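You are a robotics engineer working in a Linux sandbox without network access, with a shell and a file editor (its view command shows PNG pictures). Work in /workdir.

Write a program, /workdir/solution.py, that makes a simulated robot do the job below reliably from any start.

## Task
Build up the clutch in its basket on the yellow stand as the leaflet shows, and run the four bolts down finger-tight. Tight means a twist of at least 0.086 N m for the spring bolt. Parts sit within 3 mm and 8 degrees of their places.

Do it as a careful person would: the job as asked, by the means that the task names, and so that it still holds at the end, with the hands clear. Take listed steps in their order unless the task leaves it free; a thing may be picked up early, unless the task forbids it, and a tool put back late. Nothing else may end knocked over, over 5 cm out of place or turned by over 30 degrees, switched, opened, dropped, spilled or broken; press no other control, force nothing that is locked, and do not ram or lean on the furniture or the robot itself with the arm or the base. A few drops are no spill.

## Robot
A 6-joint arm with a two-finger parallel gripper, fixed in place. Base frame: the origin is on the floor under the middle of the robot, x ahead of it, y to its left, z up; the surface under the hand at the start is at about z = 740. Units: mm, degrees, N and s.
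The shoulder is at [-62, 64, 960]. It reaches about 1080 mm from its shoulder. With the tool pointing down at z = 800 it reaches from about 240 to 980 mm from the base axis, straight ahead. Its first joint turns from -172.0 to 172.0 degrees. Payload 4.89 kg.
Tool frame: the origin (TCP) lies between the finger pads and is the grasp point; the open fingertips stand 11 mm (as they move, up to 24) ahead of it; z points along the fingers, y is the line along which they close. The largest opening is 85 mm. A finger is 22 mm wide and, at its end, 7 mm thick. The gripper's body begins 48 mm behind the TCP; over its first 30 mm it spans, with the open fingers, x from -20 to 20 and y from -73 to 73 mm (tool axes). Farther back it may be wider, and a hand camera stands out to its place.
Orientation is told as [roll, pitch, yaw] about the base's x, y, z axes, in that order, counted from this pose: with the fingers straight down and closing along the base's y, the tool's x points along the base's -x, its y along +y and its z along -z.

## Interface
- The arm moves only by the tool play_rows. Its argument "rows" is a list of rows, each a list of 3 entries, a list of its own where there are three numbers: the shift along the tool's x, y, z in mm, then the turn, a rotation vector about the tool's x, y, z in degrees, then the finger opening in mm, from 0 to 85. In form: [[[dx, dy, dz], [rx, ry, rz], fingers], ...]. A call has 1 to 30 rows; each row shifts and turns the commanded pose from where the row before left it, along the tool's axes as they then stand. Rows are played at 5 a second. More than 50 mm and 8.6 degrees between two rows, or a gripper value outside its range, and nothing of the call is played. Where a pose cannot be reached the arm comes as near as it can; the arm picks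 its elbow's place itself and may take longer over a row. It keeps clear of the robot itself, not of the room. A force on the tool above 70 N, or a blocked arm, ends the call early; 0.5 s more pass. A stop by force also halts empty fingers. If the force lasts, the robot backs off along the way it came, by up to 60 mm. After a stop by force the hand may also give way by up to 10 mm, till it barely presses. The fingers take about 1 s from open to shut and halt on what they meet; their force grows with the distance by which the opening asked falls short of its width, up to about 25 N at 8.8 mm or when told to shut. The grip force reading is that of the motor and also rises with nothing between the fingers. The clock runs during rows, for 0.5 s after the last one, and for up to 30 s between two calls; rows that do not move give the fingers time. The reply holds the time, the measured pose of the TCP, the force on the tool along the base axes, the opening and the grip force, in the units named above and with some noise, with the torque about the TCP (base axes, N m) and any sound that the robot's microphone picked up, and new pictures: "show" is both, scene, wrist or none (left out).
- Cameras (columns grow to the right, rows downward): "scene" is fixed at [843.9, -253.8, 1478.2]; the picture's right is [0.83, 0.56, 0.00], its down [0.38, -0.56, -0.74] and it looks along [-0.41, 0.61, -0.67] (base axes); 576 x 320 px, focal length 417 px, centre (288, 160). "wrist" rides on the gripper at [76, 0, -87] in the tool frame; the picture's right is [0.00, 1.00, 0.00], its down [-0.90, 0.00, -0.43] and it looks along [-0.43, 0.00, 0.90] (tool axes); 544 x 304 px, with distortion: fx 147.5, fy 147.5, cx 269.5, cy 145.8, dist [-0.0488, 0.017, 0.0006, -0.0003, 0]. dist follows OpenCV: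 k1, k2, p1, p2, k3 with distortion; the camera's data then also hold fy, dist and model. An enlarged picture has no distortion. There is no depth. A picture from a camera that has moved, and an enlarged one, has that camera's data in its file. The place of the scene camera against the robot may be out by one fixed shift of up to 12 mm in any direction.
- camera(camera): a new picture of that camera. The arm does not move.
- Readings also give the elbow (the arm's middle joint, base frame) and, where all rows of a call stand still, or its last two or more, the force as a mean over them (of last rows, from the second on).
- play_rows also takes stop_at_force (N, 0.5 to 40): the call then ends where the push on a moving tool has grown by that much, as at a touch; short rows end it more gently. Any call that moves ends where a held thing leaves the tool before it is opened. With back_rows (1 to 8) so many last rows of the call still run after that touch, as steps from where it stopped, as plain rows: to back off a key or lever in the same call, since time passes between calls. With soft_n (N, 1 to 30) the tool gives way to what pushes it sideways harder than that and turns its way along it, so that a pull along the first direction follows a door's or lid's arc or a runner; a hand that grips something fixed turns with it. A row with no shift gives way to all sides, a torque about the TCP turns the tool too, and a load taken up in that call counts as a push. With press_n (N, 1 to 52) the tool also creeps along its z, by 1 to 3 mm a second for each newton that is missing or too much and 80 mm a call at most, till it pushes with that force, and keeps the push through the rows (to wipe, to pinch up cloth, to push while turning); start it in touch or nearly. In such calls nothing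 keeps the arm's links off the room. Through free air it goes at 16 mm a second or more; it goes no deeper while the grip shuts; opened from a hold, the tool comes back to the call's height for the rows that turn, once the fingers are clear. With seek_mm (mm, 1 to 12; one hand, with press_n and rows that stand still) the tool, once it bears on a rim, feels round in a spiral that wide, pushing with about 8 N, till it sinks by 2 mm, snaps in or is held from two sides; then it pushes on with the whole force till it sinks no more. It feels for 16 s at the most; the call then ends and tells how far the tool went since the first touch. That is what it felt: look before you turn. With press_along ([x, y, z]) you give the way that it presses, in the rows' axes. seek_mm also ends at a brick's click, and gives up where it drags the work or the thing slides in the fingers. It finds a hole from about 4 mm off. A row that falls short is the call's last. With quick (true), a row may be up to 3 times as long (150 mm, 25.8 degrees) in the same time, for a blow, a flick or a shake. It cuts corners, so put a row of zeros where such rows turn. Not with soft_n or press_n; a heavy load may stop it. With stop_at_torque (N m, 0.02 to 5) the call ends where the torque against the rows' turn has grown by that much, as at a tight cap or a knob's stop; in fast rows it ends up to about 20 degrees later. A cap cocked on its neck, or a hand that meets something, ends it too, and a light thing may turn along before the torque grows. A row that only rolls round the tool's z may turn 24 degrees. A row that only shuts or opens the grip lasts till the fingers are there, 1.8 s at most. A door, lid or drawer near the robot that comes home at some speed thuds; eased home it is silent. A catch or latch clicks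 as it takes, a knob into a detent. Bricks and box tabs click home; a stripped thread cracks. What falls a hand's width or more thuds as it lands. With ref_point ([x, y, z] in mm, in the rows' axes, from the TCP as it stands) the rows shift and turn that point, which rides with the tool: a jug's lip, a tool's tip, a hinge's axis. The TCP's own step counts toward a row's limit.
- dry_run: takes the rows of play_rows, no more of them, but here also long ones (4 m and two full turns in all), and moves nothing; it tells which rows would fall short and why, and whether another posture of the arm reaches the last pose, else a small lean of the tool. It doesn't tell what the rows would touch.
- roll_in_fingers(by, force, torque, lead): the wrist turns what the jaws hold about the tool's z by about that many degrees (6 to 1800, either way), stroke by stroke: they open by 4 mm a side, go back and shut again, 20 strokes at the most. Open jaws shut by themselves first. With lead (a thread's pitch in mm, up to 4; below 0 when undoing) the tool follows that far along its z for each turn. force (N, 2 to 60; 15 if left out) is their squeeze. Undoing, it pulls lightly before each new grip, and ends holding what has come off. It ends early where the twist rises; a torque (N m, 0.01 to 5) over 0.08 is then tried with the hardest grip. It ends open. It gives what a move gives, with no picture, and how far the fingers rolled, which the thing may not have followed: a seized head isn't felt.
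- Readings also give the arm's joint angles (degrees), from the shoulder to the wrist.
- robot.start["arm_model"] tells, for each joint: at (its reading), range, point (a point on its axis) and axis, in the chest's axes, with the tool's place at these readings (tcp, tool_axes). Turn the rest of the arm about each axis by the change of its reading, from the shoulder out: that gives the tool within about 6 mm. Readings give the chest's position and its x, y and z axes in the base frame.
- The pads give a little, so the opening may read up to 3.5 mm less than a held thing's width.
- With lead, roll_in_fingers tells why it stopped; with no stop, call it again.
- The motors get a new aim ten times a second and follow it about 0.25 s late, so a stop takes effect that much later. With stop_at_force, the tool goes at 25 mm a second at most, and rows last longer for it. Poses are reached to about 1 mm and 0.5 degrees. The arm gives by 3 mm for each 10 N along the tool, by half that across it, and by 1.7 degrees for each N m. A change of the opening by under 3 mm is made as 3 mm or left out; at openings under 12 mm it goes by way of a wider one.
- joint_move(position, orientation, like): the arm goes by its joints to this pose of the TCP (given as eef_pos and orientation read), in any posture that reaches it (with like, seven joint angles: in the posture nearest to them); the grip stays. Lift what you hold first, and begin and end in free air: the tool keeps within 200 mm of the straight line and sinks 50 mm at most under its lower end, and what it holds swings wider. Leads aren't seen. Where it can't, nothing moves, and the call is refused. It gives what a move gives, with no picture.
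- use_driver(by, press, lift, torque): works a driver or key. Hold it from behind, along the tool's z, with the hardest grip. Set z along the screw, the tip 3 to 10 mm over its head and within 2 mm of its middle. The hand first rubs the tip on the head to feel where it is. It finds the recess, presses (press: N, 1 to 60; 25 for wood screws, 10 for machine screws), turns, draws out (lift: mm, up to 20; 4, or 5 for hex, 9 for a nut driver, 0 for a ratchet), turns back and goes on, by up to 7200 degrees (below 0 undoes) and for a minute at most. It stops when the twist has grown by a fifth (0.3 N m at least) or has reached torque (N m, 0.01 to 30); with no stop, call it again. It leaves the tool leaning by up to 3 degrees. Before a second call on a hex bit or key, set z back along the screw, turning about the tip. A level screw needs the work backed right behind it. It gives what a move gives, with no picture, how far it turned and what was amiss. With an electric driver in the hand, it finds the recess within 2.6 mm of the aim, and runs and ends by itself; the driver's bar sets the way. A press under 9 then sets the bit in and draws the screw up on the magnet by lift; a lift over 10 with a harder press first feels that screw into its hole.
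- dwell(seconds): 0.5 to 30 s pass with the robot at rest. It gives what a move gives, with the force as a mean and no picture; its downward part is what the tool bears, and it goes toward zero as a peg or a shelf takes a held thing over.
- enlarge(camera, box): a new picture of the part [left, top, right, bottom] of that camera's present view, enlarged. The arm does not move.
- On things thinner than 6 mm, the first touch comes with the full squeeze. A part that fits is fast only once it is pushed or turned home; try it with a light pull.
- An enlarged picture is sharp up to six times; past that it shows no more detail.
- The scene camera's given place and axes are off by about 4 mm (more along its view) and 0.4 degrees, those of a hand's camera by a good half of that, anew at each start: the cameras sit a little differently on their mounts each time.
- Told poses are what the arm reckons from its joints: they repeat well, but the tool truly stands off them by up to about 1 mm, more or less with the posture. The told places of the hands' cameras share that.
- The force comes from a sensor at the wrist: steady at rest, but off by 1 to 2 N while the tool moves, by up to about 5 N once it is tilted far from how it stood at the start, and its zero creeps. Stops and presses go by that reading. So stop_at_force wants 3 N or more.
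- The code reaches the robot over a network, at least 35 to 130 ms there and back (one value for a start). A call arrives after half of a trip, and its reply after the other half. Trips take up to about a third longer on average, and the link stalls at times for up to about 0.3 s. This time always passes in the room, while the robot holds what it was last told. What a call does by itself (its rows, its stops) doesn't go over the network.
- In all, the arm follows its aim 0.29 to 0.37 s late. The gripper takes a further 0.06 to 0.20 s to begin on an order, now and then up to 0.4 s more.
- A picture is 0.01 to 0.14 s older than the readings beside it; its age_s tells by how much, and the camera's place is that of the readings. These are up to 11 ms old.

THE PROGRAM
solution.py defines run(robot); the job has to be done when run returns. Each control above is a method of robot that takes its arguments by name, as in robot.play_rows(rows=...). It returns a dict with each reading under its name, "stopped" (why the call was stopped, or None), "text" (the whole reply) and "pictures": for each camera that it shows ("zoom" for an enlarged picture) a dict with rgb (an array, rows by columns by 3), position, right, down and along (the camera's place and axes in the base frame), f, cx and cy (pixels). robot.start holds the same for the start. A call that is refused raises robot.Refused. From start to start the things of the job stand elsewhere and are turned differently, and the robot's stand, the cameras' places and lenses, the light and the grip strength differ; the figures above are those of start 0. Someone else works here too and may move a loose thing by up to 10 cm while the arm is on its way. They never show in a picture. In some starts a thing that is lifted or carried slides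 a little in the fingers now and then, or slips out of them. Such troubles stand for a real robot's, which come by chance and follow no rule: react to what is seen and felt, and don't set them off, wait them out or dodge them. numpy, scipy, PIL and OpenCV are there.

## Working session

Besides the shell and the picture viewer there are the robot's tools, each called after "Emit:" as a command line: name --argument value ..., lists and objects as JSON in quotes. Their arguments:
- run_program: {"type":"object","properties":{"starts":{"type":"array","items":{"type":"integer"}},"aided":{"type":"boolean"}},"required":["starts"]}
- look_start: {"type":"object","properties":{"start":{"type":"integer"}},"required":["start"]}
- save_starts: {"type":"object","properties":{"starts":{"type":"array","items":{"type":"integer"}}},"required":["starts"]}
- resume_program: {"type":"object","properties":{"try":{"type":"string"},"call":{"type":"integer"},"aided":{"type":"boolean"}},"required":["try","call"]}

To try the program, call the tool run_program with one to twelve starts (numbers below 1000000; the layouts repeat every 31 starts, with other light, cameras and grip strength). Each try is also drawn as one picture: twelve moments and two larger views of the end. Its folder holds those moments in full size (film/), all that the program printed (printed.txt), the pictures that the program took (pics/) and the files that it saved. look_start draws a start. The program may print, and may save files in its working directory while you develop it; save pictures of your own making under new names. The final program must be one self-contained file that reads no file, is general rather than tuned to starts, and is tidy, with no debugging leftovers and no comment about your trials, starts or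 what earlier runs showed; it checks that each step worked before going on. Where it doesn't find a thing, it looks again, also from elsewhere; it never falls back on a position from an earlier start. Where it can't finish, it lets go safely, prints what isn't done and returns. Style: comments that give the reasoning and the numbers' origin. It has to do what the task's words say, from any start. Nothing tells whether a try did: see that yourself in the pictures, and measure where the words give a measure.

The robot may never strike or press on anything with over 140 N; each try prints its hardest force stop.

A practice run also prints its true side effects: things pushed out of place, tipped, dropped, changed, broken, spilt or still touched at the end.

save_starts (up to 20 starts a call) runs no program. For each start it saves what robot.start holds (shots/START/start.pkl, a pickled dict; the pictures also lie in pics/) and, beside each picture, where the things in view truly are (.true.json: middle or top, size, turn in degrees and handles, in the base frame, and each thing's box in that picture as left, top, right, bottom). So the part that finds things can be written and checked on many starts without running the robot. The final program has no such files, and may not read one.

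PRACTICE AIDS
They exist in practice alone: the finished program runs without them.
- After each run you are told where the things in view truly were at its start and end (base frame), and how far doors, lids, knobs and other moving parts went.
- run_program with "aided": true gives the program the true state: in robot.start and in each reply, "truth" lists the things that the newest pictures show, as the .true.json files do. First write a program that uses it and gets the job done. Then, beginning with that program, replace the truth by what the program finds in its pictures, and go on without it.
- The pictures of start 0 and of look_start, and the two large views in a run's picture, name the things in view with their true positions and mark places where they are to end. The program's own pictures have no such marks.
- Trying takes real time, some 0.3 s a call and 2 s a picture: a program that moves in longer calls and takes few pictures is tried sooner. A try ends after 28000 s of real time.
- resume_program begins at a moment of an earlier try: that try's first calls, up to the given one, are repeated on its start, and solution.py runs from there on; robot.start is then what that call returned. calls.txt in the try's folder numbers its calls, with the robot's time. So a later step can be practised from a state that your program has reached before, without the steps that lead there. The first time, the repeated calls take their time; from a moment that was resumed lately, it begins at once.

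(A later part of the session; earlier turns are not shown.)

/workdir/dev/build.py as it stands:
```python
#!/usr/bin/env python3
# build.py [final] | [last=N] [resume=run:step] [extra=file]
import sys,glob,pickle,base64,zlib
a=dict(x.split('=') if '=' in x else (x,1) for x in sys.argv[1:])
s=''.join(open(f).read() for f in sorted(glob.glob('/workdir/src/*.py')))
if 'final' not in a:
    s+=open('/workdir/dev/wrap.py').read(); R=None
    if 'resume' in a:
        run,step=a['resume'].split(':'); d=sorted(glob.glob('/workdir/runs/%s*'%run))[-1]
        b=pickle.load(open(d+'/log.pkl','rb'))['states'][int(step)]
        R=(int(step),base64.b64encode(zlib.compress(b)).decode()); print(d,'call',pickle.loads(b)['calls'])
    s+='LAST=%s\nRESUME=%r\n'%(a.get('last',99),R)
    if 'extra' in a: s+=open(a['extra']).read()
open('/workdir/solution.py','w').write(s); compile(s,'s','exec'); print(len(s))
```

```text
[582 1692]  grip yaw 74 lean -10 w13.0 seat False merit 0.6 H [29.6 -0.  18.2] askew 98
[589 1708]  picked w12.5
[590 1712] STOPPED stopped in row 8: the held thing left the tool; the commande [728.0, 278.9, 880.3] of 30 since pick 3.5
[590 1712] SOUND heard: thud
[590 1712] TROUBLE the part slipped out of the fingers | last refit ('bolt', '[727.2 237.1 753.9] y-155.6 t108.5', '[726.8 237.  753.9] y-155.8 t108.5', np.float64(0.86))
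Trying again: the part slipped out of the fingers.
[591 1713] SOUND heard: thud, thud
[605 1734] survey lift(838,421 0.81) leaflet
[605 1734] TROUBLE no bolt is in sight | last refit ('bolt', '[727.2 237.1 753.9] y-155.6 t108.5', '[726.8 237.  753.9] y-155.8 t108.5', np.float64(0.86))
Trying again: no bolt is in sight.
[619 1755] survey bolt(-96,555 0.62) lift(838,422 0.82) leaflet
[626 1774]  locate bolt [-96. 556.] -> [-104.1  558.1  744.8] y3.6 t24.5 mid [-103.4  552.8  756.5] 0.31 TRUE [399.0, 444.0, 816.0] y-115.0 t0 z[803.0, 829.0]
[626 1774] TROUBLE no bolt is where one was seen | last refit ('bolt', '[-90.4 560.5 744.6] y40.0 t60.0', '[-89.6 559.  745.4] y29.0 t62.0', np.float64(0.23))
Trying again: no bolt is where one was seen.
[640 1797] survey bolt(339,398 0.35) lift(838,422 0.85) leaflet
[646 1810]  locate bolt [340. 398.] -> [346.3 388.1 751.8] y38.1 t85.7 mid [350.2 400.3 752.7] 0.19 TRUE [399.0, 444.0, 816.0] y-115.0 t0 z[803.0, 829.0]
[646 1810] TROUBLE no bolt is where one was seen | last refit ('bolt', '[341.9 402.2 766.1] y40.0 t135.0', '[341.6 403.6 766. ] y35.9 t137.7', np.float64(0.16))
Trying again: no bolt is where one was seen.
[660 1833] survey bolt(-137,708 0.35) lift(838,421 0.76) leaflet
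[667 1849]  locate bolt [-137.  709.] -> [-141.6  704.5  741.5] y24.0 t21.4 mid [-141.4  699.8  753.5] 0.25 TRUE [399.0, 444.0, 816.0] y-115.0 t0 z[803.0, 829.0]
[667 1849] TROUBLE no bolt is where one was seen | last refit ('bolt', '[-145.7  703.1  744.4] y40.0 t30.0', '[-144.3  702.9  744.3] y34.2 t23.5', np.float64(0.18))
Stopped, as no bolt is where one was seen. Not done: set a bolt in its post, run a bolt down, fit the lifter pin.
[670 1856] END

start 12: the program ran to its end; ended at 1942 s after 621 calls; force stops 0; side effects: none; picture: runs/017_start12/film.png
truly, at the start (base frame, mm): clutch basket middle [57.0, 602.0, 766.0], turned 148.0 degrees; thrust washer middle [-120.0, 398.0, 758.0], turned 45.0 degrees; clutch hub middle [-14.0, 398.0, 772.0], turned 45.0 degrees; friction plate middle [-120.0, 292.0, 758.0], turned 45.0 degrees; steel plate middle [342.0, 810.0, 758.0], turned 48.0 degrees; friction plate middle [-226.0, 398.0, 758.0], turned 45.0 degrees; steel plate middle [232.0, 911.0, 758.0], turned 48.0 degrees; friction plate middle [-120.0, 504.0, 758.0], turned 45.0 degrees; pressure plate middle [151.0, 787.0, 760.0], turned 140.0 degrees; lifter pin middle [329.0, 707.0, 760.0], turned 179.0 degrees; clutch spring middle [401.0, 878.0, 748.0], turned -50.0 degrees; clutch spring middle [196.0, 564.0, 752.0], turned 126.0 degrees; clutch spring middle [270.0, 599.0, 748.0], turned -117.0 degrees; clutch spring middle [401.0, 738.0, 748.0], turned 40.0 degrees; spring bolt middle [274.0, 735.0, 764.0], turned 48.0 degrees; spring bolt middle [206.0, 732.0, 764.0], turned 48.0 degrees
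truly, at the end (base frame, mm): clutch basket middle [57.0, 602.0, 766.0], turned 148.0 degrees; friction plate middle [57.0, 601.0, 783.0], turned -32.0 degrees; pressure plate middle [56.0, 601.0, 796.0], turned 148.0 degrees; lifter pin middle [56.0, 601.0, 806.0], turned 176.0 degrees; clutch spring middle [63.0, 576.0, 805.0], turned 116.0 degrees; clutch spring middle [32.0, 596.0, 805.0], turned 80.0 degrees; clutch spring middle [50.0, 626.0, 805.0], turned -43.0 degrees; clutch spring middle [82.0, 607.0, 805.0], turned -61.0 degrees; spring bolt middle [51.0, 627.0, 816.0], turned 127.0 degrees; spring bolt middle [63.0, 576.0, 816.0], turned 85.0 degrees; spring bolt middle [82.0, 607.0, 816.0], turned 145.0 degrees; spring bolt middle [32.0, 596.0, 816.0], turned -12.0 degrees; parts board middle [236.0, 805.0, 752.0], turned 48.0 degrees; leaflet middle [-185.0, 849.0, 873.0], turned 50.0 degrees; parts board middle [-120.0, 398.0, 750.0], turned 45.0 degrees
27.0 t0 z[803.0, 829.0]
[554 1638]  grip yaw 46 lean -40 w6.0 seat False merit -2.6 H [-1.5  0.  24. ] askew 70
[560 1652]  picked w5.5
[563 1664]    feel True went 3.9 of 9.0 [ 0.5 -0.2  0.9]
[565 1668]  set down [-46.5 447.1 756.3] lean 5
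[571 1677]  locate bolt [-47. 447.] -> [-47.3 435.  750.8] y27.9 t60.8 mid [-47.6 446.2 757. ] 0.86 TRUE [63.0, 577.0, 816.0] y85.0 t0 z[803.0, 829.0]
[571 1677]  grip yaw -269 lean -50 w13.0 seat True merit 1.6 H [ 3.9  0.  42.7] askew 11
[578 1694]  picked w13.6
[580 1699]   in hand moved [-2.27 -0.89  0.1 ] [ 0.5 -0.5  2.1] share 0.71 at [ 84.3 606.4 852.1] TRUE [63.0, 577.0, 816.0] y85.0 t0 z[803.0, 829.0]
[580 1699]   aim off [-0.34 -0.15 -0.  ] share 0.88
[584 1707]    feel True went 8.1 of 17.5 [-0.5 -0.6  1.9]
[585 1714] SEEK stopped in row 2: it sank and bears again, or is held from two sides; the commanded pose is now the measured one [78.7, 606.4, 850.7] [0.4, -0.5, 1.9] | the tool went since the first touch: [3.4, 0.1, -6.4]
[585 1714]  inserted [ 20.4 -20.8  67.9] y45.1 t0.2 left -1.1
[588 1718]  confirmed bolt [ 83.5 606.8 807.9] y139.2 t0.4 0.67 TRUE [63.0, 576.0, 816.0] y85.0 t0 z[803.0, 829.0]
[588 1718] == STEP 22 run a bolt down cpu 95
[592 1792] ROLL None | [81.9, 607.4, 849.7] [0.7, -0.4, 0.4] [0.05, 0.12, 0.02] 18.7 | mean force: [0.68, -0.36, 0.44] / fingers rolled: 1070.0 / strokes: 7
[593 1855] ROLL None | [81.2, 607.2, 848.3] [0.3, -0.5, 0.5] [0.06, 0.06, 0.01] 18.7 | mean force: [0.51, -0.38, 0.63] / fingers rolled: 900.0 / strokes: 6
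[594 1890] ROLL the twist at the wrist rose to the torque asked for | [82.1, 607.9, 847.9] [1.0, -0.5, 0.4] [0.07, 0.15, 0.02] 18.7 | mean force: [0.93, -0.41, 0.13] / fingers rolled: 181.0 / strokes: 4 / stopped: the twist at the wrist rose to the torque asked for
[595 1892] == STEP 23 fit the lifter pin cpu 95
[601 1901]  locate lifter pin [330. 706.] -> [328.1 707.2 749.9] y5.9 t1.3 mid [328.1 706.9 760.9] 0.93 TRUE [329.0, 707.0, 760.0] y179.0 t0 z[749.0, 771.0]
[601 1901]  grip yaw 60 lean -0 w16.0 seat True merit 1.4 H [-0.3 -0.  40.2] askew 1
[609 1918]  picked w16.1
[611 1923]   in hand moved [-0.58 -0.6   0.14] [-0.5  0.4 -4.1] share 0.86 at [ 55.6 601.8 842.5] TRUE [56.0, 603.0, 842.0] y176.0 t1 z[830.0, 853.0]
[611 1923]   aim off [-0.18 -0.81 -0.  ] share 0.97
[614 1928]  inserted [-0.6  0.3 63.3] y90.4 t0.2 left 0.3
[620 1939]  confirmed lifter pin [ 55.9 600.1 795.8] y60.9 t0.4 0.96 TRUE [56.0, 601.0, 806.0] y176.0 t0 z[795.0, 817.0]
[621 1942] END

start 13: the program ran to its end; ended at 417 s after 195 calls; force stops 0; side effects: none; picture: runs/017_start13/film.png
truly, at the start (base frame, mm): clutch basket middle [-10.0, 678.0, 766.0], turned 40.0 degrees; thrust washer middle [-129.0, 423.0, 758.0], turned 45.0 degrees; clutch hub middle [15.0, 446.0, 772.0], turned 42.0 degrees; friction plate middle [-129.0, 317.0, 758.0], turned 45.0 degrees; steel plate middle [354.0, 790.0, 758.0], turned 41.0 degrees; friction plate middle [-235.0, 423.0, 758.0], turned 45.0 degrees; steel plate middle [257.0, 904.0, 758.0], turned 41.0 degrees; friction plate middle [-129.0, 529.0, 758.0], turned 45.0 degrees; pressure plate middle [143.0, 806.0, 760.0], turned 41.0 degrees; lifter pin middle [306.0, 849.0, 760.0], turned -31.0 degrees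; clutch spring middle [288.0, 672.0, 757.0], turned 147.0 degrees; clutch spring middle [150.0, 468.0, 752.0], turned 19.0 degrees; clutch spring middle [181.0, 710.0, 761.0], turned -33.0 degrees; clutch spring middle [308.0, 687.0, 761.0], turned 41.0 degrees; spring bolt middle [277.0, 724.0, 764.0], turned 41.0 degrees; spring bolt middle [222.0, 740.0, 759.0], turned 154.0 degrees
truly, at the end (base frame, mm): clutch basket middle [-10.0, 678.0, 766.0], turned 40.0 degrees; clutch hub middle [-10.0, 678.0, 792.0], turned 38.0 degrees; friction plate middle [-129.0, 317.0, 758.0], turned 45.0 degrees; steel plate middle [-10.0, 678.0, 778.0], turned 37.0 degrees; pressure plate middle [143.0, 806.0, 760.0], turned 41.0 degrees; lifter pin middle [306.0, 849.0, 760.0], turned -31.0 degrees; clutch spring middle [288.0, 672.0, 757.0], turned -159.0 degrees; clutch spring middle [150.0, 468.0, 752.0], turned 19.0 degrees; clutch spring middle [181.0, 710.0, 761.0], turned -33.0 degrees; clutch spring middle [308.0, 687.0, 761.0], turned 41.0 degrees; spring bolt middle [277.0, 724.0, 764.0], turned 41.0 degrees; spring bolt middle [222.0, 740.0, 759.0], turned 154.0 degrees; spring bolt middle [168.0, 588.0, 750.0], turned 144.0 degrees; spring bolt middle [379.0, 684.0, 750.0], turned -45.0 degrees; parts board middle [248.0, 798.0, 752.0], turned 41.0 degrees
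steel plate [355. 793.] -> [354.2 791.5 756.6] y40.7 t0.3 mid [354.2 791.5 757.6] 0.98 TRUE [354.0, 790.0, 758.0] y41.0 t0 z[757.0, 759.0]
[131 284]  grip yaw -229 lean -0 w14.2 seat True merit 2.0 H [  0.  -45.2  22.3] askew 0
[138 300]  picked w13.2
[140 306]   in hand moved [ 0.55  1.56 -0.13] [ 0.2  0.2 -0.5] share 0.97 at [ -9.8 680.5 821.7] TRUE [-10.0, 679.0, 822.0] y42.0 t0 z[821.0, 823.0]
[140 306]   aim off [-0.06 -0.34  0.  ] share 0.78
[144 313]  inserted [ 0.3 -0.9 55. ] y0.8 t0.1 left 0.2
[150 326] TROUBLE the steel plate is not seen in its place | last refit ('steel plate', '[ -9.8 679.3 774.3] y41.3 t0.0', '[ -9.9 679.1 777.6] y40.6 t0.3', np.float64(0.63))
Trying again: the steel plate is not seen in its place.
[164 346] survey fric(-235,423 0.90) fric(-129,317 0.87) pres(143,807 1.15) spri(285,674 0.95) spri(150,469 0.88) spri(309,688 0.78) spri(180,711 0.78) bolt(279,724 0.96) bolt(220,746 0.90) bolt(166,591 0.61) bolt(376,691 0.60) lift(306,853 0.86) leaflet
[164 346] TROUBLE no steel plate is in sight | last refit ('steel plate', '[ -9.8 679.3 774.3] y41.3 t0.0', '[ -9.9 679.1 777.6] y40.6 t0.3', np.float64(0.63))
Trying again: no steel plate is in sight.
[178 373] survey fric(-234,424 0.67) fric(-128,316 0.61) pres(143,809 1.16) spri(284,675 0.85) spri(308,688 0.84) spri(189,711 0.81) spri(152,467 0.72) bolt(279,723 0.89) bolt(220,747 0.84) bolt(165,594 0.64) bolt(374,693 0.57) lift(310,852 0.79) leaflet
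[178 373] TROUBLE no steel plate is in sight | last refit ('steel plate', '[ -9.8 679.3 774.3] y41.3 t0.0', '[ -9.9 679.1 777.6] y40.6 t0.3', np.float64(0.63))
Trying again: no steel plate is in sight.
[192 402] survey fric(-128,317 0.86) fric(-234,423 0.84) pres(141,807 1.06) spri(286,673 0.97) spri(149,470 0.92) spri(308,688 0.68) spri(179,712 0.67) bolt(221,744 0.88) bolt(278,726 0.88) bolt(-368,418 0.74) bolt(376,688 0.62) lift(303,853 0.87) leaflet
[192 402] TROUBLE no steel plate is in sight | last refit ('steel plate', '[ -9.8 679.3 774.3] y41.3 t0.0', '[ -9.9 679.1 777.6] y40.6 t0.3', np.float64(0.63))
Stopped, as no steel plate is in sight. Not done: fit a steel plate, fit a friction plate, fit a steel plate, fit a friction plate, fit the pressure plate, find the small parts, fit a spring, fit a spring, fit a spring, fit a spring, set a bolt in its post, run a bolt down, set a bolt in its post, run a bolt down, set a bolt in its post, run a bolt down, set a bolt in its post, run a bolt down, fit the lifter pin.
[195 417] END

start 14: the program ran to its end; ended at 1843 s after 656 calls; force stops 0; side effects: none; picture: runs/017_start14/film.png
truly, at the start (base frame, mm): clutch basket middle [420.0, 370.0, 766.0], turned 0.0 degrees; thrust washer middle [150.0, 338.0, 758.0], turned -3.0 degrees; clutch hub middle [305.0, 214.0, 771.0], turned -94.0 degrees; friction plate middle [72.0, 267.0, 758.0], turned -3.0 degrees; steel plate middle [757.0, 265.0, 758.0], turned 0.0 degrees; friction plate middle [79.0, 416.0, 758.0], turned -3.0 degrees; steel plate middle [757.0, 415.0, 758.0], turned 0.0 degrees; friction plate middle [229.0, 409.0, 758.0], turned -3.0 degrees; pressure plate middle [607.0, 415.0, 760.0], turned 0.0 degrees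; lifter pin middle [607.0, 265.0, 762.0], turned 0.0 degrees; clutch spring middle [778.0, 511.0, 748.0], turned -7.0 degrees; clutch spring middle [440.0, 200.0, 752.0], turned 110.0 degrees; clutch spring middle [458.0, 522.0, 752.0], turned 133.0 degrees; clutch spring middle [655.0, 217.0, 761.0], turned 0.0 degrees; spring bolt middle [616.0, 333.0, 759.0], turned 140.0 degrees; spring bolt middle [657.0, 161.0, 750.0], turned -97.0 degrees
truly, at the end (base frame, mm): clutch basket middle [420.0, 370.0, 766.0], turned 0.0 degrees; friction plate middle [420.0, 370.0, 783.0], turned 0.0 degrees; pressure plate middle [420.0, 369.0, 796.0], turned -1.0 degrees; lifter pin middle [420.0, 370.0, 806.0], turned -13.0 degrees; clutch spring middle [401.0, 352.0, 805.0], turned 4.0 degrees; clutch spring middle [439.0, 388.0, 805.0], turned 134.0 degrees; clutch spring middle [402.0, 388.0, 805.0], turned 45.0 degrees; clutch spring middle [438.0, 352.0, 805.0], turned -56.0 degrees; spring bolt middle [439.0, 388.0, 816.0], turned -177.0 degrees; spring bolt middle [438.0, 351.0, 816.0], turned 69.0 degrees; spring bolt middle [401.0, 352.0, 816.0], turned 60.0 degrees; spring bolt middle [402.0, 389.0, 816.0], turned -112.0 degrees; leaflet middle [441.0, 660.0, 873.0], turned 1.0 degrees; parts board middle [682.0, 340.0, 752.0], turned 0.0 degrees; parts board middle [150.0, 338.0, 750.0], turned -3.0 degrees
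the bolt has moved.
[587 1557] survey bolt(591,353 0.73) lift(606,266 0.92) leaflet
[593 1571]  locate bolt [592. 353.] -> [579.1 361.7 763.5] y29.9 t109.0 mid [589.6 355.7 759.3] 0.92 TRUE [590.0, 354.0, 759.0] y30.0 t109 z[742.0, 775.0]
[593 1571]  grip yaw -30 lean -10 w13.0 seat False merit -0.0 H [29.5  0.  19. ] askew 99
[599 1584]  picked w12.4
[602 1595]    feel True went 0.8 of 9.0 [-1.7  0.9 -1.1]
[604 1599]  set down [594.2 380.9 757.9] lean 34
[610 1608]  locate bolt [594. 381.] -> [588.7 373.9 750.7] y38.7 t61.5 mid [593.4 384.1 756.8] 0.85 TRUE [594.0, 383.0, 757.0] y172.0 t63 z[739.0, 774.0]
[610 1608]  grip yaw 65 lean -50 w13.0 seat True merit 1.6 H [ 4.1  0.  42.7] askew 11
[617 1623]  picked w12.0
[619 1629]   in hand moved [ 1.47  1.26 -0.03] [0.4 0.6 3.1] share 0.89 at [437.2 353.4 851.7] TRUE [438.0, 352.0, 851.0] y74.0 t2 z[838.0, 864.0]
[619 1629]   aim off [ 0.17  0.35 -0.  ] share 0.88
[621 1634]    feel True went 13.7 of 18.0 [ 0.3 -0.3 -0.4]
[621 1634]  inserted [ 18.8 -18.8  69.3] y43.4 t0.2 left 0.3
[624 1637]  confirmed bolt [438.  351.9 808.5] y85.2 t0.6 0.65 TRUE [438.0, 351.0, 822.0] y77.0 t0 z[809.0, 835.0]
[624 1637] == STEP 22 run a bolt down cpu 103
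[628 1706] ROLL None | [437.5, 350.7, 849.1] [0.7, 0.2, -0.6] [-0.05, 0.1, 0.01] 18.8 | mean force: [0.61, 0.37, -0.54] / fingers rolled: 1040.0 / strokes: 7
[629 1766] ROLL None | [437.4, 351.7, 847.9] [0.3, 0.3, -0.8] [-0.05, 0.03, 0.0] 18.8 | mean force: [0.61, 0.24, -0.73] / fingers rolled: 900.0 / strokes: 6
[630 1798] ROLL the twist at the wrist rose to the torque asked for | [437.6, 351.4, 847.8] [0.6, 0.7, -0.5] [-0.12, 0.08, -0.01] 18.8 | mean force: [0.39, 0.69, -0.52] / fingers rolled: 204.0 / strokes: 4 / stopped: the twist at the wrist rose to the torque asked for
[631 1800] == STEP 23 fit the lifter pin cpu 103
[637 1809]  locate lifter pin [607. 266.] -> [607.1 266.2 751.3] y1.3 t0.8 mid [606.9 266.1 762.3] 0.97 TRUE [607.0, 265.0, 762.0] y0.0 t0 z[751.0, 773.0]
[637 1809]  grip yaw 15 lean -0 w16.0 seat True merit 1.4 H [-0.2  0.  40.2] askew 1
[643 1821]  picked w15.6
[645 1825]   in hand moved [0.28 1.36 0.07] [ 0.8 -0.  -0.2] share 0.90 at [419.1 372.3 842.6] TRUE [419.0, 371.0, 842.0] y-15.0 t2 z[831.0, 853.0]
[645 1825]   aim off [-0.11 -0.37  0.  ] share 0.97
[649 1832]  inserted [ 0.1 -0.1 62.9] y88.3 t0.3 left -0.1
[655 1841]  confirmed lifter pin [419.5 371.3 795.4] y-4.9 t0.6 0.98 TRUE [420.0, 370.0, 806.0] y-13.0 t0 z[795.0, 817.0]
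[656 1843] END

start 15: the program ran to its end; ended at 1822 s after 596 calls; force stops 0; side effects: none; picture: runs/017_start15/film.png
truly, at the start (base frame, mm): clutch basket middle [379.0, 412.0, 766.0], turned 2.0 degrees; thrust washer middle [94.0, 385.0, 758.0], turned 3.0 degrees; clutch hub middle [200.0, 304.0, 772.0], turned -111.0 degrees; friction plate middle [23.0, 306.0, 758.0], turned 3.0 degrees; steel plate middle [707.0, 315.0, 758.0], turned 0.0 degrees; friction plate middle [15.0, 456.0, 758.0], turned 3.0 degrees; steel plate middle [707.0, 465.0, 758.0], turned 0.0 degrees; friction plate middle [165.0, 464.0, 758.0], turned 3.0 degrees; pressure plate middle [557.0, 465.0, 760.0], turned 0.0 degrees; lifter pin middle [786.0, 444.0, 751.0], turned -105.0 degrees; clutch spring middle [613.0, 384.0, 761.0], turned -32.0 degrees; clutch spring middle [503.0, 250.0, 761.0], turned -173.0 degrees; clutch spring middle [493.0, 294.0, 761.0], turned 57.0 degrees; clutch spring middle [556.0, 283.0, 761.0], turned -49.0 degrees; spring bolt middle [605.0, 315.0, 764.0], turned 0.0 degrees; spring bolt middle [749.0, 237.0, 751.0], turned -90.0 degrees
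truly, at the end (base frame, mm): clutch basket middle [379.0, 412.0, 766.0], turned 2.0 degrees; friction plate middle [380.0, 412.0, 783.0], turned -87.0 degrees; pressure plate middle [380.0, 412.0, 796.0], turned 1.0 degrees; lifter pin middle [380.0, 412.0, 806.0], turned -136.0 degrees; clutch spring middle [398.0, 394.0, 805.0], turned -133.0 degrees; clutch spring middle [397.0, 431.0, 805.0], turned -179.0 degrees; clutch spring middle [360.0, 430.0, 805.0], turned -34.0 degrees; clutch spring middle [361.0, 393.0, 805.0], turned -91.0 degrees; spring bolt middle [361.0, 430.0, 816.0], turned -12.0 degrees; spring bolt middle [398.0, 394.0, 816.0], turned 138.0 degrees; spring bolt middle [361.0, 393.0, 816.0], turned 33.0 degrees; spring bolt middle [397.0, 431.0, 816.0], turned -142.0 degrees; leaflet middle [337.0, 675.0, 873.0], turned 4.0 degrees; parts board middle [632.0, 390.0, 752.0], turned 0.0 degrees; parts board middle [94.0, 385.0, 750.0], turned 3.0 degrees
0, 829.0]
[526 1528]  grip yaw -62 lean -50 w13.0 seat True merit 1.6 H [ 3.9  0.  42.7] askew 11
[534 1546]  picked w14.1
[536 1553] TROUBLE the bolt has swung in the fingers | last refit ('bolt', '[540.  442.4 750.3] y68.3 t60.8', '[540.  442.1 750.3] y68.5 t60.9', np.float64(0.92))
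Trying again: the bolt has swung in the fingers.
[541 1567]    feel True went 1.9 of 9.0 [-1.9  0.1  0. ]
[543 1570]  set down [544.2 431.  757.2] lean -48
[549 1580]  locate bolt [544. 431.] -> [535.4 425.6 750.5] y37.1 t62.1 mid [545.  431.7 756.4] 0.84 TRUE [398.0, 395.0, 816.0] y138.0 t0 z[803.0, 829.0]
[549 1580]  grip yaw 32 lean -50 w13.0 seat True merit 1.6 H [ 4.4 -0.  42.6] askew 12
[556 1596]  picked w14.1
[558 1600]   in hand moved [ 0.08  0.85 -0.26] [ -4.4   1.  -19.5] share 0.74 at [397.  432.3 851.7] TRUE [398.0, 395.0, 816.0] y138.0 t0 z[803.0, 829.0]
[558 1600]   aim off [-0.38  0.61 -0.  ] share 0.79
[560 1605]    feel True went 14.0 of 17.4 [ 0.2 -1.  -0.1]
[560 1605]  inserted [18.6 18.  68.5] y133.5 t0.2 left -0.5
[563 1609]  confirmed bolt [396.9 432.1 808.9] y176.6 t0.6 0.64 TRUE [360.0, 430.0, 816.0] y-12.0 t0 z[803.0, 829.0]
[563 1609] == STEP 22 run a bolt down cpu 96
[567 1677] ROLL None | [396.9, 431.3, 848.6] [-1.0, -0.8, 0.3] [0.15, -0.14, -0.03] 18.9 | mean force: [-1.08, -0.77, -0.03] / fingers rolled: 1070.0 / strokes: 7
[568 1738] ROLL None | [396.3, 430.7, 847.7] [-0.6, -0.4, -0.6] [0.12, -0.07, -0.02] 18.9 | mean force: [-0.51, -0.58, -0.47] / fingers rolled: 900.0 / strokes: 6
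[569 1771] ROLL the twist at the wrist rose to the torque asked for | [396.2, 430.5, 847.9] [-0.2, -0.9, -0.7] [0.17, -0.04, 0.0] 18.9 | mean force: [-0.23, -0.82, -0.4] / fingers rolled: 182.0 / strokes: 4 / stopped: the twist at the wrist rose to the torque asked for
[570 1773] == STEP 23 fit the lifter pin cpu 96
[576 1784]  locate lifter pin [786. 446.] -> [786.3 445.5 740.5] y4.4 t1.8 mid [785.9 445.4 751.5] 0.86 TRUE [786.0, 444.0, 751.0] y-105.0 t0 z[740.0, 762.0]
[576 1784]  grip yaw 30 lean -0 w16.0 seat True merit 1.4 H [-0.5  0.  40.2] askew 2
[584 1799]  picked w16.0
[586 1804]   in hand moved [0.3  1.11 0.46] [0.4 0.6 0.4] share 0.82 at [379.6 413.3 841.8] TRUE [380.0, 412.0, 841.0] y-136.0 t4 z[830.0, 853.0]
[586 1804]   aim off [-0.21 -0.24 -0.  ] share 0.95
[589 1810]  inserted [ 0.7 -0.  63.2] y88.2 t0.2 left 0.2
[595 1819]  confirmed lifter pin [379.5 413.2 795.7] y87.4 t0.6 0.98 TRUE [380.0, 412.0, 806.0] y-136.0 t0 z[795.0, 817.0]
[596 1822] END
```

```bash
cd /workdir; ls; wc -l src/*.py dev/wrap.py dev/build.py dev/ld.py; cat src/a_core.py
```

```text
dev
pics
runs
shots
solution.py
src
start0
  519 src/a_core.py
  393 src/b_parts.py
  379 src/c_bench.py
  402 src/d_job.py
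  106 dev/wrap.py
   14 dev/build.py
   58 dev/ld.py
 1871 total
from functools import partial
from itertools import product

import cv2
import numpy as np
from scipy.optimize import least_squares
from scipy.spatial import ConvexHull, cKDTree
from scipy.spatial.transform import Rotation

X, Y, Z = np.eye(3)


# ---------------------------------------------------------------- poses

def unit(v):
    return v / (np.linalg.norm(v, axis=-1, keepdims=True) + 1e-12)


def spin(vector):
    """The rotation matrix of a rotation vector in degrees."""
    return Rotation.from_rotvec(vector, degrees=True).as_matrix()


def spin_of(R):
    return Rotation.from_matrix(R).as_rotvec(degrees=True)


def pose(p=(0, 0, 0), R=np.eye(3)):
    T = np.eye(4)
    T[:3, :3], T[:3, 3] = R, p
    return T


def inverse(T):
    return pose(-T[:3, :3].T @ T[:3, 3], T[:3, :3].T)


def carry(T, points):
    return np.asarray(points, float) @ T[:3, :3].T + T[:3, 3]


def shifted(T, by):
    return pose(T[:3, 3] + by, T[:3, :3])


def level(p, yaw=0.0):
    return pose(p, spin(yaw * Z))


def heading(yaw):
    return np.array([np.cos(np.radians(yaw)), np.sin(np.radians(yaw)), 0.0])


def bearing(v):
    return float(np.degrees(np.arctan2(v[1], v[0])))


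def wrap(angle, period=360.0):
    return (angle + period / 2) % period - period / 2


def angle_between(a, b):
    return float(np.degrees(np.arctan2(np.linalg.norm(np.cross(a, b)), np.dot(a, b))))


def swing(a, b):
    """The shortest rotation that takes direction a to direction b."""
    axis = np.cross(a, b)
    return spin(unit(axis if np.linalg.norm(axis) > 1e-9 else X) * angle_between(a, b))


def tilt_of(T):
    return angle_between(T[:3, 2], Z)


def yaw_of(T):
    return bearing(swing(T[:3, 2], Z) @ T[:3, 0])


def apart(a, b):
    """Distance on the level."""
    return float(np.hypot(a[0] - b[0], a[1] - b[1]))


DOWN = np.diag([-1.0, 1.0, -1.0])      # the tool's axes at orientation [0, 0, 0]


def pointing(yaw, lean=0.0):
    """Tool axes with the camera looking along yaw; lean swings the fingertips that way."""
    return spin(yaw * Z) @ DOWN @ spin(-lean * Y)


# ---------------------------------------------------------------- the arm

# Lengths between the joints, read off arm_model.
UPPER_ARM, FOREARM, WRIST_ASIDE, WRIST_LENGTH, TOOL_LENGTH = 425.0, 392.0, 133.5, 100.0, 242.0


def tip_reach(opening):
    """How far the fingertips stand ahead of the TCP. They ride on 57 mm links, which
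    gives the stated 11 mm when open and 24 mm when shut."""
    return 24.3 - 57.15 + np.sqrt(57.15 ** 2 - (opening / 2 - 5.2) ** 2)


class Trouble(Exception):
    """A step did not work out; whoever catches it looks again and retries."""


class Arm:
    """T is the tool's measured pose, aim the commanded one, from which rows count."""

    def __init__(self, robot):
        self.robot = robot
        self.shoulder = np.add(robot.start["chest position"], robot.start["arm_model"]["point"][0])
        self.read(robot.start)
        self.aim, self.opening = self.T, min(85.0, self.width)

    def read(self, reply):
        R = Rotation.from_euler("xyz", reply["orientation"], degrees=True).as_matrix() @ DOWN
        self.T, self.width = pose(reply["eef_pos"], R), reply["gripper_width"]
        self.force = np.array(reply["wrist_force"], float)
        return reply

    @property
    def p(self):
        return self.T[:3, 3].copy()

    def play(self, path, rest=1, **options):
        """Goes through the poses of path and rests for some rows. Returns why it stopped, or None."""
        path = list(path) + [path[-1] if path else self.aim] * rest
        for i in range(0, len(path), 30):
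            poses = [self.aim] + path[i:i + 30]
            steps = [inverse(a) @ b for a, b in zip(poses, poses[1:])]
            reply = self.read(self.robot.play_rows(
                rows=[[s[:3, 3].tolist(), spin_of(s[:3, :3]).tolist(), float(self.opening)] for s in steps],
                **options))
            short = any(name.startswith("out of reach") for name in reply)
            self.aim = self.T if short or reply["stopped"] else poses[-1]
            if "left the tool" in (reply["stopped"] or ""):
                raise Trouble("the part slipped out of the fingers")
            if reply["stopped"]:
                return reply["stopped"]
            if short:
                raise Trouble("a pose was out of reach")
        return None

    def leg(self, a, b, step):
        """Poses from a (left out) to b, eased at both ends. The turn about the vertical
        goes the way round that the last joint's range of +-175 degrees allows."""
        def parts(T):
            lean = swing(-Z, T[:3, 2])
            azimuth = self.azimuth(T[:3, 3])
            yaw = azimuth + wrap(bearing(-(lean.T @ T[:3, 0])) - azimuth)
            return spin_of(lean), yaw
        (lean_a, yaw_a), (lean_b, yaw_b) = parts(a), parts(b)
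        shift = b[:3, 3] - a[:3, 3]
        turn = np.hypot(np.linalg.norm(lean_b - lean_a), yaw_b - yaw_a)
        count = max(1, int(np.ceil(max(np.linalg.norm(shift) / step, turn / 7.6))))
        weights = np.array([0.3, 0.7] + [1.0] * (count - 2) + [0.7, 0.3] if count > 1 else [1.0])
        return [pose(a[:3, 3] + t * shift,
                     spin(lean_a + t * (lean_b - lean_a)) @ pointing(yaw_a + t * (yaw_b - yaw_a)))
                for t in np.cumsum(weights) / weights.sum()]

    def azimuth(self, p):
        """The first joint's angle for a wrist over p."""
        v = np.asarray(p, float) - self.shoulder
        return bearing(v) - np.degrees(np.arcsin(min(1.0, WRIST_ASIDE / np.hypot(v[0], v[1]))))

    def wrist(self, T):
        """Points along the wrist's housings with the tool at T and, if the arm can't do that pose,
        the way toward one that it can do (else None)."""
        centre = T[:3, 3] - TOOL_LENGTH * T[:3, 2]
        azimuth = self.azimuth(centre)
        side = heading(azimuth + 90)
        knuckle = centre - WRIST_LENGTH * unit(np.cross(T[:3, 2], side))
        forearm = knuckle - WRIST_ASIDE * side
        span = np.linalg.norm(forearm - self.shoulder)
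        cosine = np.clip((UPPER_ARM ** 2 + span ** 2 - FOREARM ** 2) / (2 * UPPER_ARM * span), -1, 1)
        forward = 90 - np.degrees(np.arccos(cosine) + np.arctan2(forearm[2] - self.shoulder[2],
                                                                 (forearm - self.shoulder) @ heading(azimuth)))
        points = np.array([centre, (centre + knuckle) / 2, knuckle, (knuckle + forearm) / 2, forearm])
        outward = unit((T[:3, 3] - self.shoulder) * [1, 1, 0])
        # The robot keeps off its own body. By dry_run that stops the first joint at 123 degrees, leaves
        # a span of 168 mm at least, and lets the upper arm lean back by 16 degrees, less past 68.
        if azimuth > 119:
            return points, np.cross(outward, Z)
        if (span < 172 or forward < -14.5 + 0.34 * max(0.0, azimuth - 68)
                or min(apart(centre, self.shoulder), apart(T[:3, 3], self.shoulder)) < 238):
            return points, outward
        return points, -outward if span > UPPER_ARM + FOREARM - 6 else None

    def reaches(self, T):
        return self.wrist(T)[1] is None

    def within_reach(self, T):
        """T, moved on the level as far as the arm needs."""
        for _ in range(200):
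            way = self.wrist(T)[1]
            if way is None:
                break
            T = shifted(T, 3 * way)
        return T

    def move(self, *goals, step=35.0):
        """Moves through free air, skirting what the arm can't reach, and comes to rest."""
        path = []
        for start, goal in zip((self.aim,) + goals, goals):
            for T in map(self.within_reach, self.leg(start, goal, step)):
                last = path[-1] if path else self.aim
                count = int(np.linalg.norm(T[:3, 3] - last[:3, 3]) / 45) + 1
                path += [shifted(T, (last - T)[:3, 3] * i / count) for i in reversed(range(count))]
        why = self.play(path, rest=2)
        if why:
            raise Trouble("a move was cut short: " + why)

    def rise(self, by, step=7.0):
        self.move(shifted(self.aim, by * Z), step=step)

    def move_exactly(self, goal):
        """The joints' play leaves about 0.4 mm, at times 1 mm. They ignore very small steps,
        so a correction goes by way of a point 3 mm higher."""
        self.move(goal, step=8)
        for _ in range(2):
            if apart(goal[:3, 3], self.p) > 0.45:
                aim = shifted(self.aim, (goal[:3, 3] - self.p) * [0.7, 0.7, 0])
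                self.play([shifted(aim, 3 * Z), aim])

    def feel(self, by, force=4.0, step=4.0):
        """Moves by that vector unless it touches something; tells whether it did."""
        count = max(1, int(np.ceil(np.linalg.norm(by) / step)))
        return bool(self.play([shifted(self.aim, np.asarray(by) * (i + 1) / count) for i in range(count)],
                              stop_at_force=force))

    def seek(self, width):
        """Presses down lightly and feels round in a spiral that wide, till what is held sinks in."""
        self.play([], rest=2, press_n=8, seek_mm=width, press_along=(-self.T[2, :3]).tolist())
        self.aim = self.T

    def fingers(self, opening):
        self.opening = float(np.clip(opening, 0, 85))
        self.play([])
        return self.width


# ---------------------------------------------------------------- cameras

CAMERA_AT = np.array([76.0, 0.0, -87.0])      # the hand camera in the tool frame
CAMERA_AXES = np.array([[0, 1, 0], [-0.9029, 0, -0.4299], [-0.4299, 0, 0.9029]])


def camera_pose(picture):
    u, _, vt = np.linalg.svd(np.array([picture["right"], picture["down"], picture["along"]]).T)
    return pose(picture["position"], u @ vt)


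def ramp(x, low, high):
    return np.clip((x - low) / (high - low), 0, 1)


def materials(rgb, white):
    """How much each pixel looks like each material, from 0 to 1.

    Shade leaves a = log(G/R) and b = log(B/G) alone. Against the basket's grey floor
    (a, b) is about: wood (-0.16, -0.27), table (0.22, 0.14), pressure plate (0.33, 0.39),
    friction lining (-0.39, -0.29), stand (-0.17, -0.8), bolts (-0.25, -1.1), springs (-1.2, 0).
    The ramps lie halfway between these.
    """
    logs = np.log((rgb + 3) / white)
    a, b = logs[..., 1] - logs[..., 0], logs[..., 2] - logs[..., 1]
    red = ramp(-a, 0.55, 0.85)
    glare = 0.3 * ramp(rgb[..., 1], 205, 250)      # clipping turns a highlight on brass pale
    gold = ramp(glare - b, 0.5, 0.72) * (1 - red)
    grey = ramp(np.hypot(a - 0.01, 0.6 * (b - 0.06)), 0.16, 0.1)
    light = rgb.mean(2) / np.percentile(rgb.mean(2), 75)
    return {"red": red, "gold": gold, "grey": grey,
            "dark": np.maximum(grey * ramp(light, 1.05, 0.8), ramp(light, 0.48, 0.36) * (1 - gold) * (1 - red)),
            "wood": ramp(-a, 0.02, 0.08) * ramp(-b, 0.08, 0.18) * (1 - gold) * (1 - red),
            "lining": ramp(-a, 0.24, 0.32) * (1 - red) * (1 - gold),
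            "blue": ramp(b, 0.22, 0.3) * ramp(a, 0.12, 0.22)}


class View:
    """An undistorted picture. mount = [shift, turn] in the camera's own axes mends its told pose."""

    def __init__(self, picture, mount=np.zeros(6), white=np.ones(3), hand=None, opening=85.0):
        self.rgb = picture["rgb"]
        self.smooth = cv2.GaussianBlur(self.rgb.astype(np.float32), (0, 0), 0.8)
        self.hue = materials(self.smooth, white.astype(np.float32))
        self.f, self.centre = picture["f"], np.array([picture["cx"], picture["cy"]])
        self.told = camera_pose(picture)
        self.hand, self.opening = hand, opening
        self.mend(mount)

    def mend(self, mount):
        self.eye = carry(self.told, mount[:3])
        self.axes = spin(mount[3:]) @ self.told[:3, :3].T

    def scale(self, point):
        """Pixels to the millimetre at that point."""
        return self.f / ((np.asarray(point, float) - self.eye) @ self.axes[2])

    def project(self, points):
        q = (np.asarray(points, float) - self.eye) @ self.axes.T
        return q[..., :2] / np.maximum(q[..., 2:], 1.0) * self.f + self.centre

    def ray(self, pixels):
        q = (np.asarray(pixels, float) - self.centre) / self.f
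        return unit(np.concatenate([q, np.ones(q.shape[:-1] + (1,))], -1) @ self.axes)

    def at_height(self, pixels, z):
        d = self.ray(pixels)
        return self.eye + d * (z - self.eye[2]) / d[..., 2:]

    def sees(self, points, margin=3):
        """Which points lie in the picture and not behind a finger or the gripper's body."""
        uv = self.project(points)
        height, width = self.rgb.shape[:2]
        seen = ((uv >= margin) & (uv < [width - 1 - margin, height - 1 - margin])).all(-1)
        if self.hand is not None:
            back = inverse(self.hand)
            eye = carry(back, self.eye)
            ray = carry(back, points) - eye
            ray[np.abs(ray) < 1e-9] = 1e-9
            for low, high in hand_boxes(self.opening):
                a, b = (low - 0.3 - eye) / ray, (high + 0.3 - eye) / ray
                enter, leave = np.minimum(a, b).max(-1), np.maximum(a, b).min(-1)
                seen &= ~((enter < leave) & (enter > 0) & (enter < 1))
        return seen

    def sample(self, image, pixels):
        pixels = np.asarray(pixels, np.float32)
        return cv2.remap(image, pixels[..., 0], pixels[..., 1], cv2.INTER_LINEAR,
                         borderMode=cv2.BORDER_REPLICATE)


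def hand_boxes(opening):
    """Pads, finger backs, links and body as boxes (low, high) in the tool frame."""
    gap, tip = opening / 2, tip_reach(opening)
    boxes = [([-38, -38, -100], [38, 38, -48])]
    for side in (1, -1):
        for half, inner, outer, rear, front in ((11, gap, gap + 7, tip - 38, tip),
                                                (8, gap + 7, gap + 12, tip - 38, tip - 10),
                                                (8, gap + 7, gap + 18, tip - 38, tip - 16),
                                                (20, min(gap, 10), gap + 22, -60, tip - 38),
                                                (14, gap + 22, max(gap + 31, 62), -70, tip - 50)):
            y = sorted((side * inner, side * outer))
            boxes.append(([-half, y[0], rear], [half, y[1], front]))
    return np.array(boxes, float)


class Eyes:
    def __init__(self, arm):
        self.arm = arm
        self.mount, self.white = np.zeros(6), np.ones(3)
        self.told = arm.robot.start["pictures"]["wrist"]
        # The arm may still creep after a move's reply, so a picture's own camera pose says
        # best where the hand was. The start, where all is at rest, ties the two together.
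        self.hand_from_camera = inverse(camera_pose(self.told)) @ arm.T

    def look(self, point, radius):
        """An enlarged hand-camera picture that holds a ball of that radius about point."""
        told = self.told
        height, width = told["rgb"].shape[:2]
        q = CAMERA_AXES @ (carry(inverse(self.arm.T), point) - CAMERA_AT) - self.mount[:3]
        middle = q[:2] / q[2] * told["f"] + [told["cx"], told["cy"]]
        half = radius * told["f"] * np.linalg.norm(q) / q[2] ** 2
        half = float(np.clip(half, height / 12, height / 2))      # six times is the most that is sharp
        middle = np.clip(middle, half, [width - half, height - half])
        reply = self.arm.robot.enlarge(camera="wrist", box=[*(middle - half).tolist(), *(middle + half).tolist()])
        picture = reply["pictures"]["zoom"]
        self.arm.T = camera_pose(picture) @ self.hand_from_camera
        return View(picture, self.mount, self.white, self.arm.T, self.arm.width)


# ---------------------------------------------------------------- fitting edge models
# A model is an array of rows [point, tangent], in the part's own frame.

def arc(radius, z, count=48, centre=(0, 0), span=(0, 360)):
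    a = np.radians(span[0] + (np.arange(count) + 0.5) / count * (span[1] - span[0]))
    return np.c_[centre[0] + radius * np.cos(a), centre[1] + radius * np.sin(a), np.full(count, z),
                 -np.sin(a), np.cos(a), np.zeros(count)]


def line(a, b, count=4):
    a, b = np.array(a, float), np.array(b, float)
    t = (np.arange(count)[:, None] + 0.5) / count
    return np.c_[a + (b - a) * t, np.tile(unit(b - a), (count, 1))]


def placed(T, edges):
    return np.c_[carry(T, edges[:, :3]), edges[:, 3:] @ T[:3, :3].T]


def repeated(times, *edges, first=0.0):
    return np.vstack([placed(level((0, 0, 0), first + 360 * i / times), np.vstack(edges)) for i in range(times)])


def find_edges(view, edges, reach, mask=None):
    """The likeliest edge within reach (pixels) of each edge point: its pixel, its normal and
    whether there is one. An edge is any step in colour or, given a mask, the way out of that."""
    uv = view.project(edges[:, :3])
    along = unit(view.project(edges[:, :3] + 0.01 * edges[:, 3:]) - uv)
    normal = np.c_[along[:, 1], -along[:, 0]]
    offsets = np.arange(-np.ceil(reach) - 1, np.ceil(reach) + 1.01, 0.5)
    track = uv[:, None] + offsets[:, None] * normal[:, None]
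    values = sum(view.sample(view.smooth if mask is None else mask, track + side * along[:, None])
                 for side in (-1.5, 0, 1.5)) / 3
    step = values[:, :-2] - values[:, 2:]
    step = np.linalg.norm(step, axis=2) if mask is None else np.maximum(30 * step, 0)
    offsets, inner = offsets[1:-1], step[:, 1:-1]
    peak = (inner >= step[:, :-2]) & (inner > step[:, 2:]) & (inner > 3.0)      # 3 levels: above the grain
    merit = np.where(peak, np.sqrt(inner) * np.exp(-0.5 * (offsets[1:-1] / (0.6 * reach)) ** 2), 0)
    i, k = np.arange(len(uv)), merit.argmax(1) + 1
    bend = step[i, k - 1] - 2 * step[i, k] + step[i, k + 1] - 1e-9
    found = offsets[k] + np.clip(0.25 * (step[i, k - 1] - step[i, k + 1]) / bend, -0.5, 0.5)
    return uv + found[:, None] * normal, normal, merit.max(1) > 0


def fit(views, model, T, spread, reaches=(3.0, 1.5, 0.8, 0.5), masks=None, about=(0, 0, 0), close=0.35):
    """Refines pose T so that the model (an array, or a function of view and pose) lies on the edges.

    spread: how far T is trusted, [mm along x, y, z, degrees about x, y, z] at the model's point about.
    reaches: how far edges are sought in each round, in mm.
    Returns the pose and the share of the visible edge points that have an edge within close (mm).
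    """
    first, weight, share = T, 1 / np.array(spread, float), 0.0
    for reach in reaches:
        matches, visible = [], 0
        for view, mask in zip(views, masks or [None] * len(views)):
            edges = model(view, T) if callable(model) else model
            edges = edges[view.sees(carry(T, edges[:, :3]))]
            if len(edges) < 4:
                continue
            scale = view.scale(carry(T, about))
            pixels = max(2.0, reach * scale)
            target, normal, found = find_edges(view, placed(T, edges), pixels, mask)
            matches.append((view, edges[found, :3], target[found], normal[found], max(0.5, pixels / 5), scale))
            visible += len(edges)
        if not matches:
            return T, 0.0
        for _ in range(6):
            middle = carry(T, about)
            H = np.diag(weight ** 2)
            g = -H @ np.r_[middle - carry(first, about), spin_of(T[:3, :3] @ first[:3, :3].T)]
            share = 0.0
            for view, points, target, normal, noise, scale in matches:
                world = carry(T, points)
                q = (world - view.eye) @ view.axes.T
                miss = ((target - q[:, :2] / q[:, 2:] * view.f - view.centre) * normal).sum(1)
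                slope = (np.c_[normal, -(normal * q[:, :2]).sum(1) / q[:, 2]] * view.f / q[:, 2:]) @ view.axes
                J = np.c_[slope, np.radians(np.cross(world - middle, slope))]
                # Cauchy weights; neighbouring points err alike, so each counts as a tenth.
                w = 0.1 / (noise ** 2 + miss ** 2)
                H, g = H + (J.T * w) @ J, g + (J.T * w) @ miss
                share += (np.abs(miss) < max(1.0, close * scale)).sum() / visible
            step = np.linalg.solve(H, g)
            T = pose(middle + step[:3], spin(step[3:])) @ shifted(T, -middle)
    return T, share


# ---------------------------------------------------------------- pictures seen from straight above

class Plan:
    """A square grid on the level, onto which pictures are laid."""

    def __init__(self, centre, half, cell):
        ticks = np.arange(-half, half + cell / 2, cell)
        self.cell, self.xy = cell, np.dstack(np.meshgrid(ticks, ticks)) + np.asarray(centre)[:2]
        self.blind = np.zeros(self.xy.shape[:2], bool)      # cells to be taken as unseen

    def points(self, z):
        return np.dstack([self.xy, np.full(self.xy.shape[:2], z)])

    def offsets(self, radius):
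        """The x and y of a kernel's cells."""
        ticks = np.arange(-int(radius / self.cell), int(radius / self.cell) + 1) * self.cell
        return np.meshgrid(ticks, ticks)

    def lay(self, views, z, layer):
        """layer(view) at height z, each cell from the nearest view, and which cells were seen."""
        points = self.points(z)
        laid, nearest = None, np.full(points.shape[:2], np.inf)
        for view in views:
            distance = np.where(view.sees(points), np.linalg.norm(points - view.eye, axis=2), np.inf)
            image = view.sample(layer(view), np.clip(view.project(points), -9, 9999))
            laid = image if laid is None else laid
            laid[distance < nearest] = image[distance < nearest]
            nearest = np.minimum(nearest, distance)
        return laid, np.float32(np.isfinite(nearest) & ~self.blind)

    def mean(self, image, seen, kernel, least=0.7):
        """The kernel's weighted mean about every cell; it fades where under least of it was seen."""
        kernel = (kernel / np.abs(kernel).sum()).astype(np.float32)
        total, share = (cv2.filter2D(a.astype(np.float32), -1, k, borderType=cv2.BORDER_CONSTANT)
                        for a, k in ((image * seen, kernel), (seen, np.abs(kernel))))
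        return total / np.maximum(share, least)

    def band(self, inner, outer):
        r = np.hypot(*self.offsets(outer))
        return (r >= inner) & (r <= outer)

    def circles(self, rgb, seen, radii):
        """About every cell, how well the picture's edges run along circles of these radii (up to 1)."""
        logs = np.log(rgb + 10)
        gx, gy = (cv2.Sobel(logs, cv2.CV_32F, *order, scale=1 / 8) for order in ((1, 0), (0, 1)))
        cos, sin, size = (cv2.GaussianBlur(t.sum(2), (0, 0), 0.8)
                          for t in (gx ** 2 - gy ** 2, 2 * gx * gy, gx ** 2 + gy ** 2))
        size += 0.03 ** 2                                   # the wood's grain stays under 3 % a cell
        x, y = self.offsets(max(radii) + 2 * self.cell)
        ring = sum(np.exp(-((np.hypot(x, y) - r) / self.cell) ** 2) for r in radii)
        twice = 2 * np.arctan2(y, x)
        return np.pi / 4 * (self.mean(cos / size, seen, ring * np.cos(twice))
                            + self.mean(sin / size, seen, ring * np.sin(twice)))

    def peaks(self, score, least, spacing):
        """[(score, xy)] of the local maxima, best first."""
        side = 2 * int(spacing / self.cell) + 1
        cells = np.argwhere((score >= least) & (score >= cv2.dilate(score, np.ones((side, side)))))
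        return sorted(((float(score[i, j]), self.xy[i, j]) for i, j in cells), key=lambda peak: -peak[0])
```

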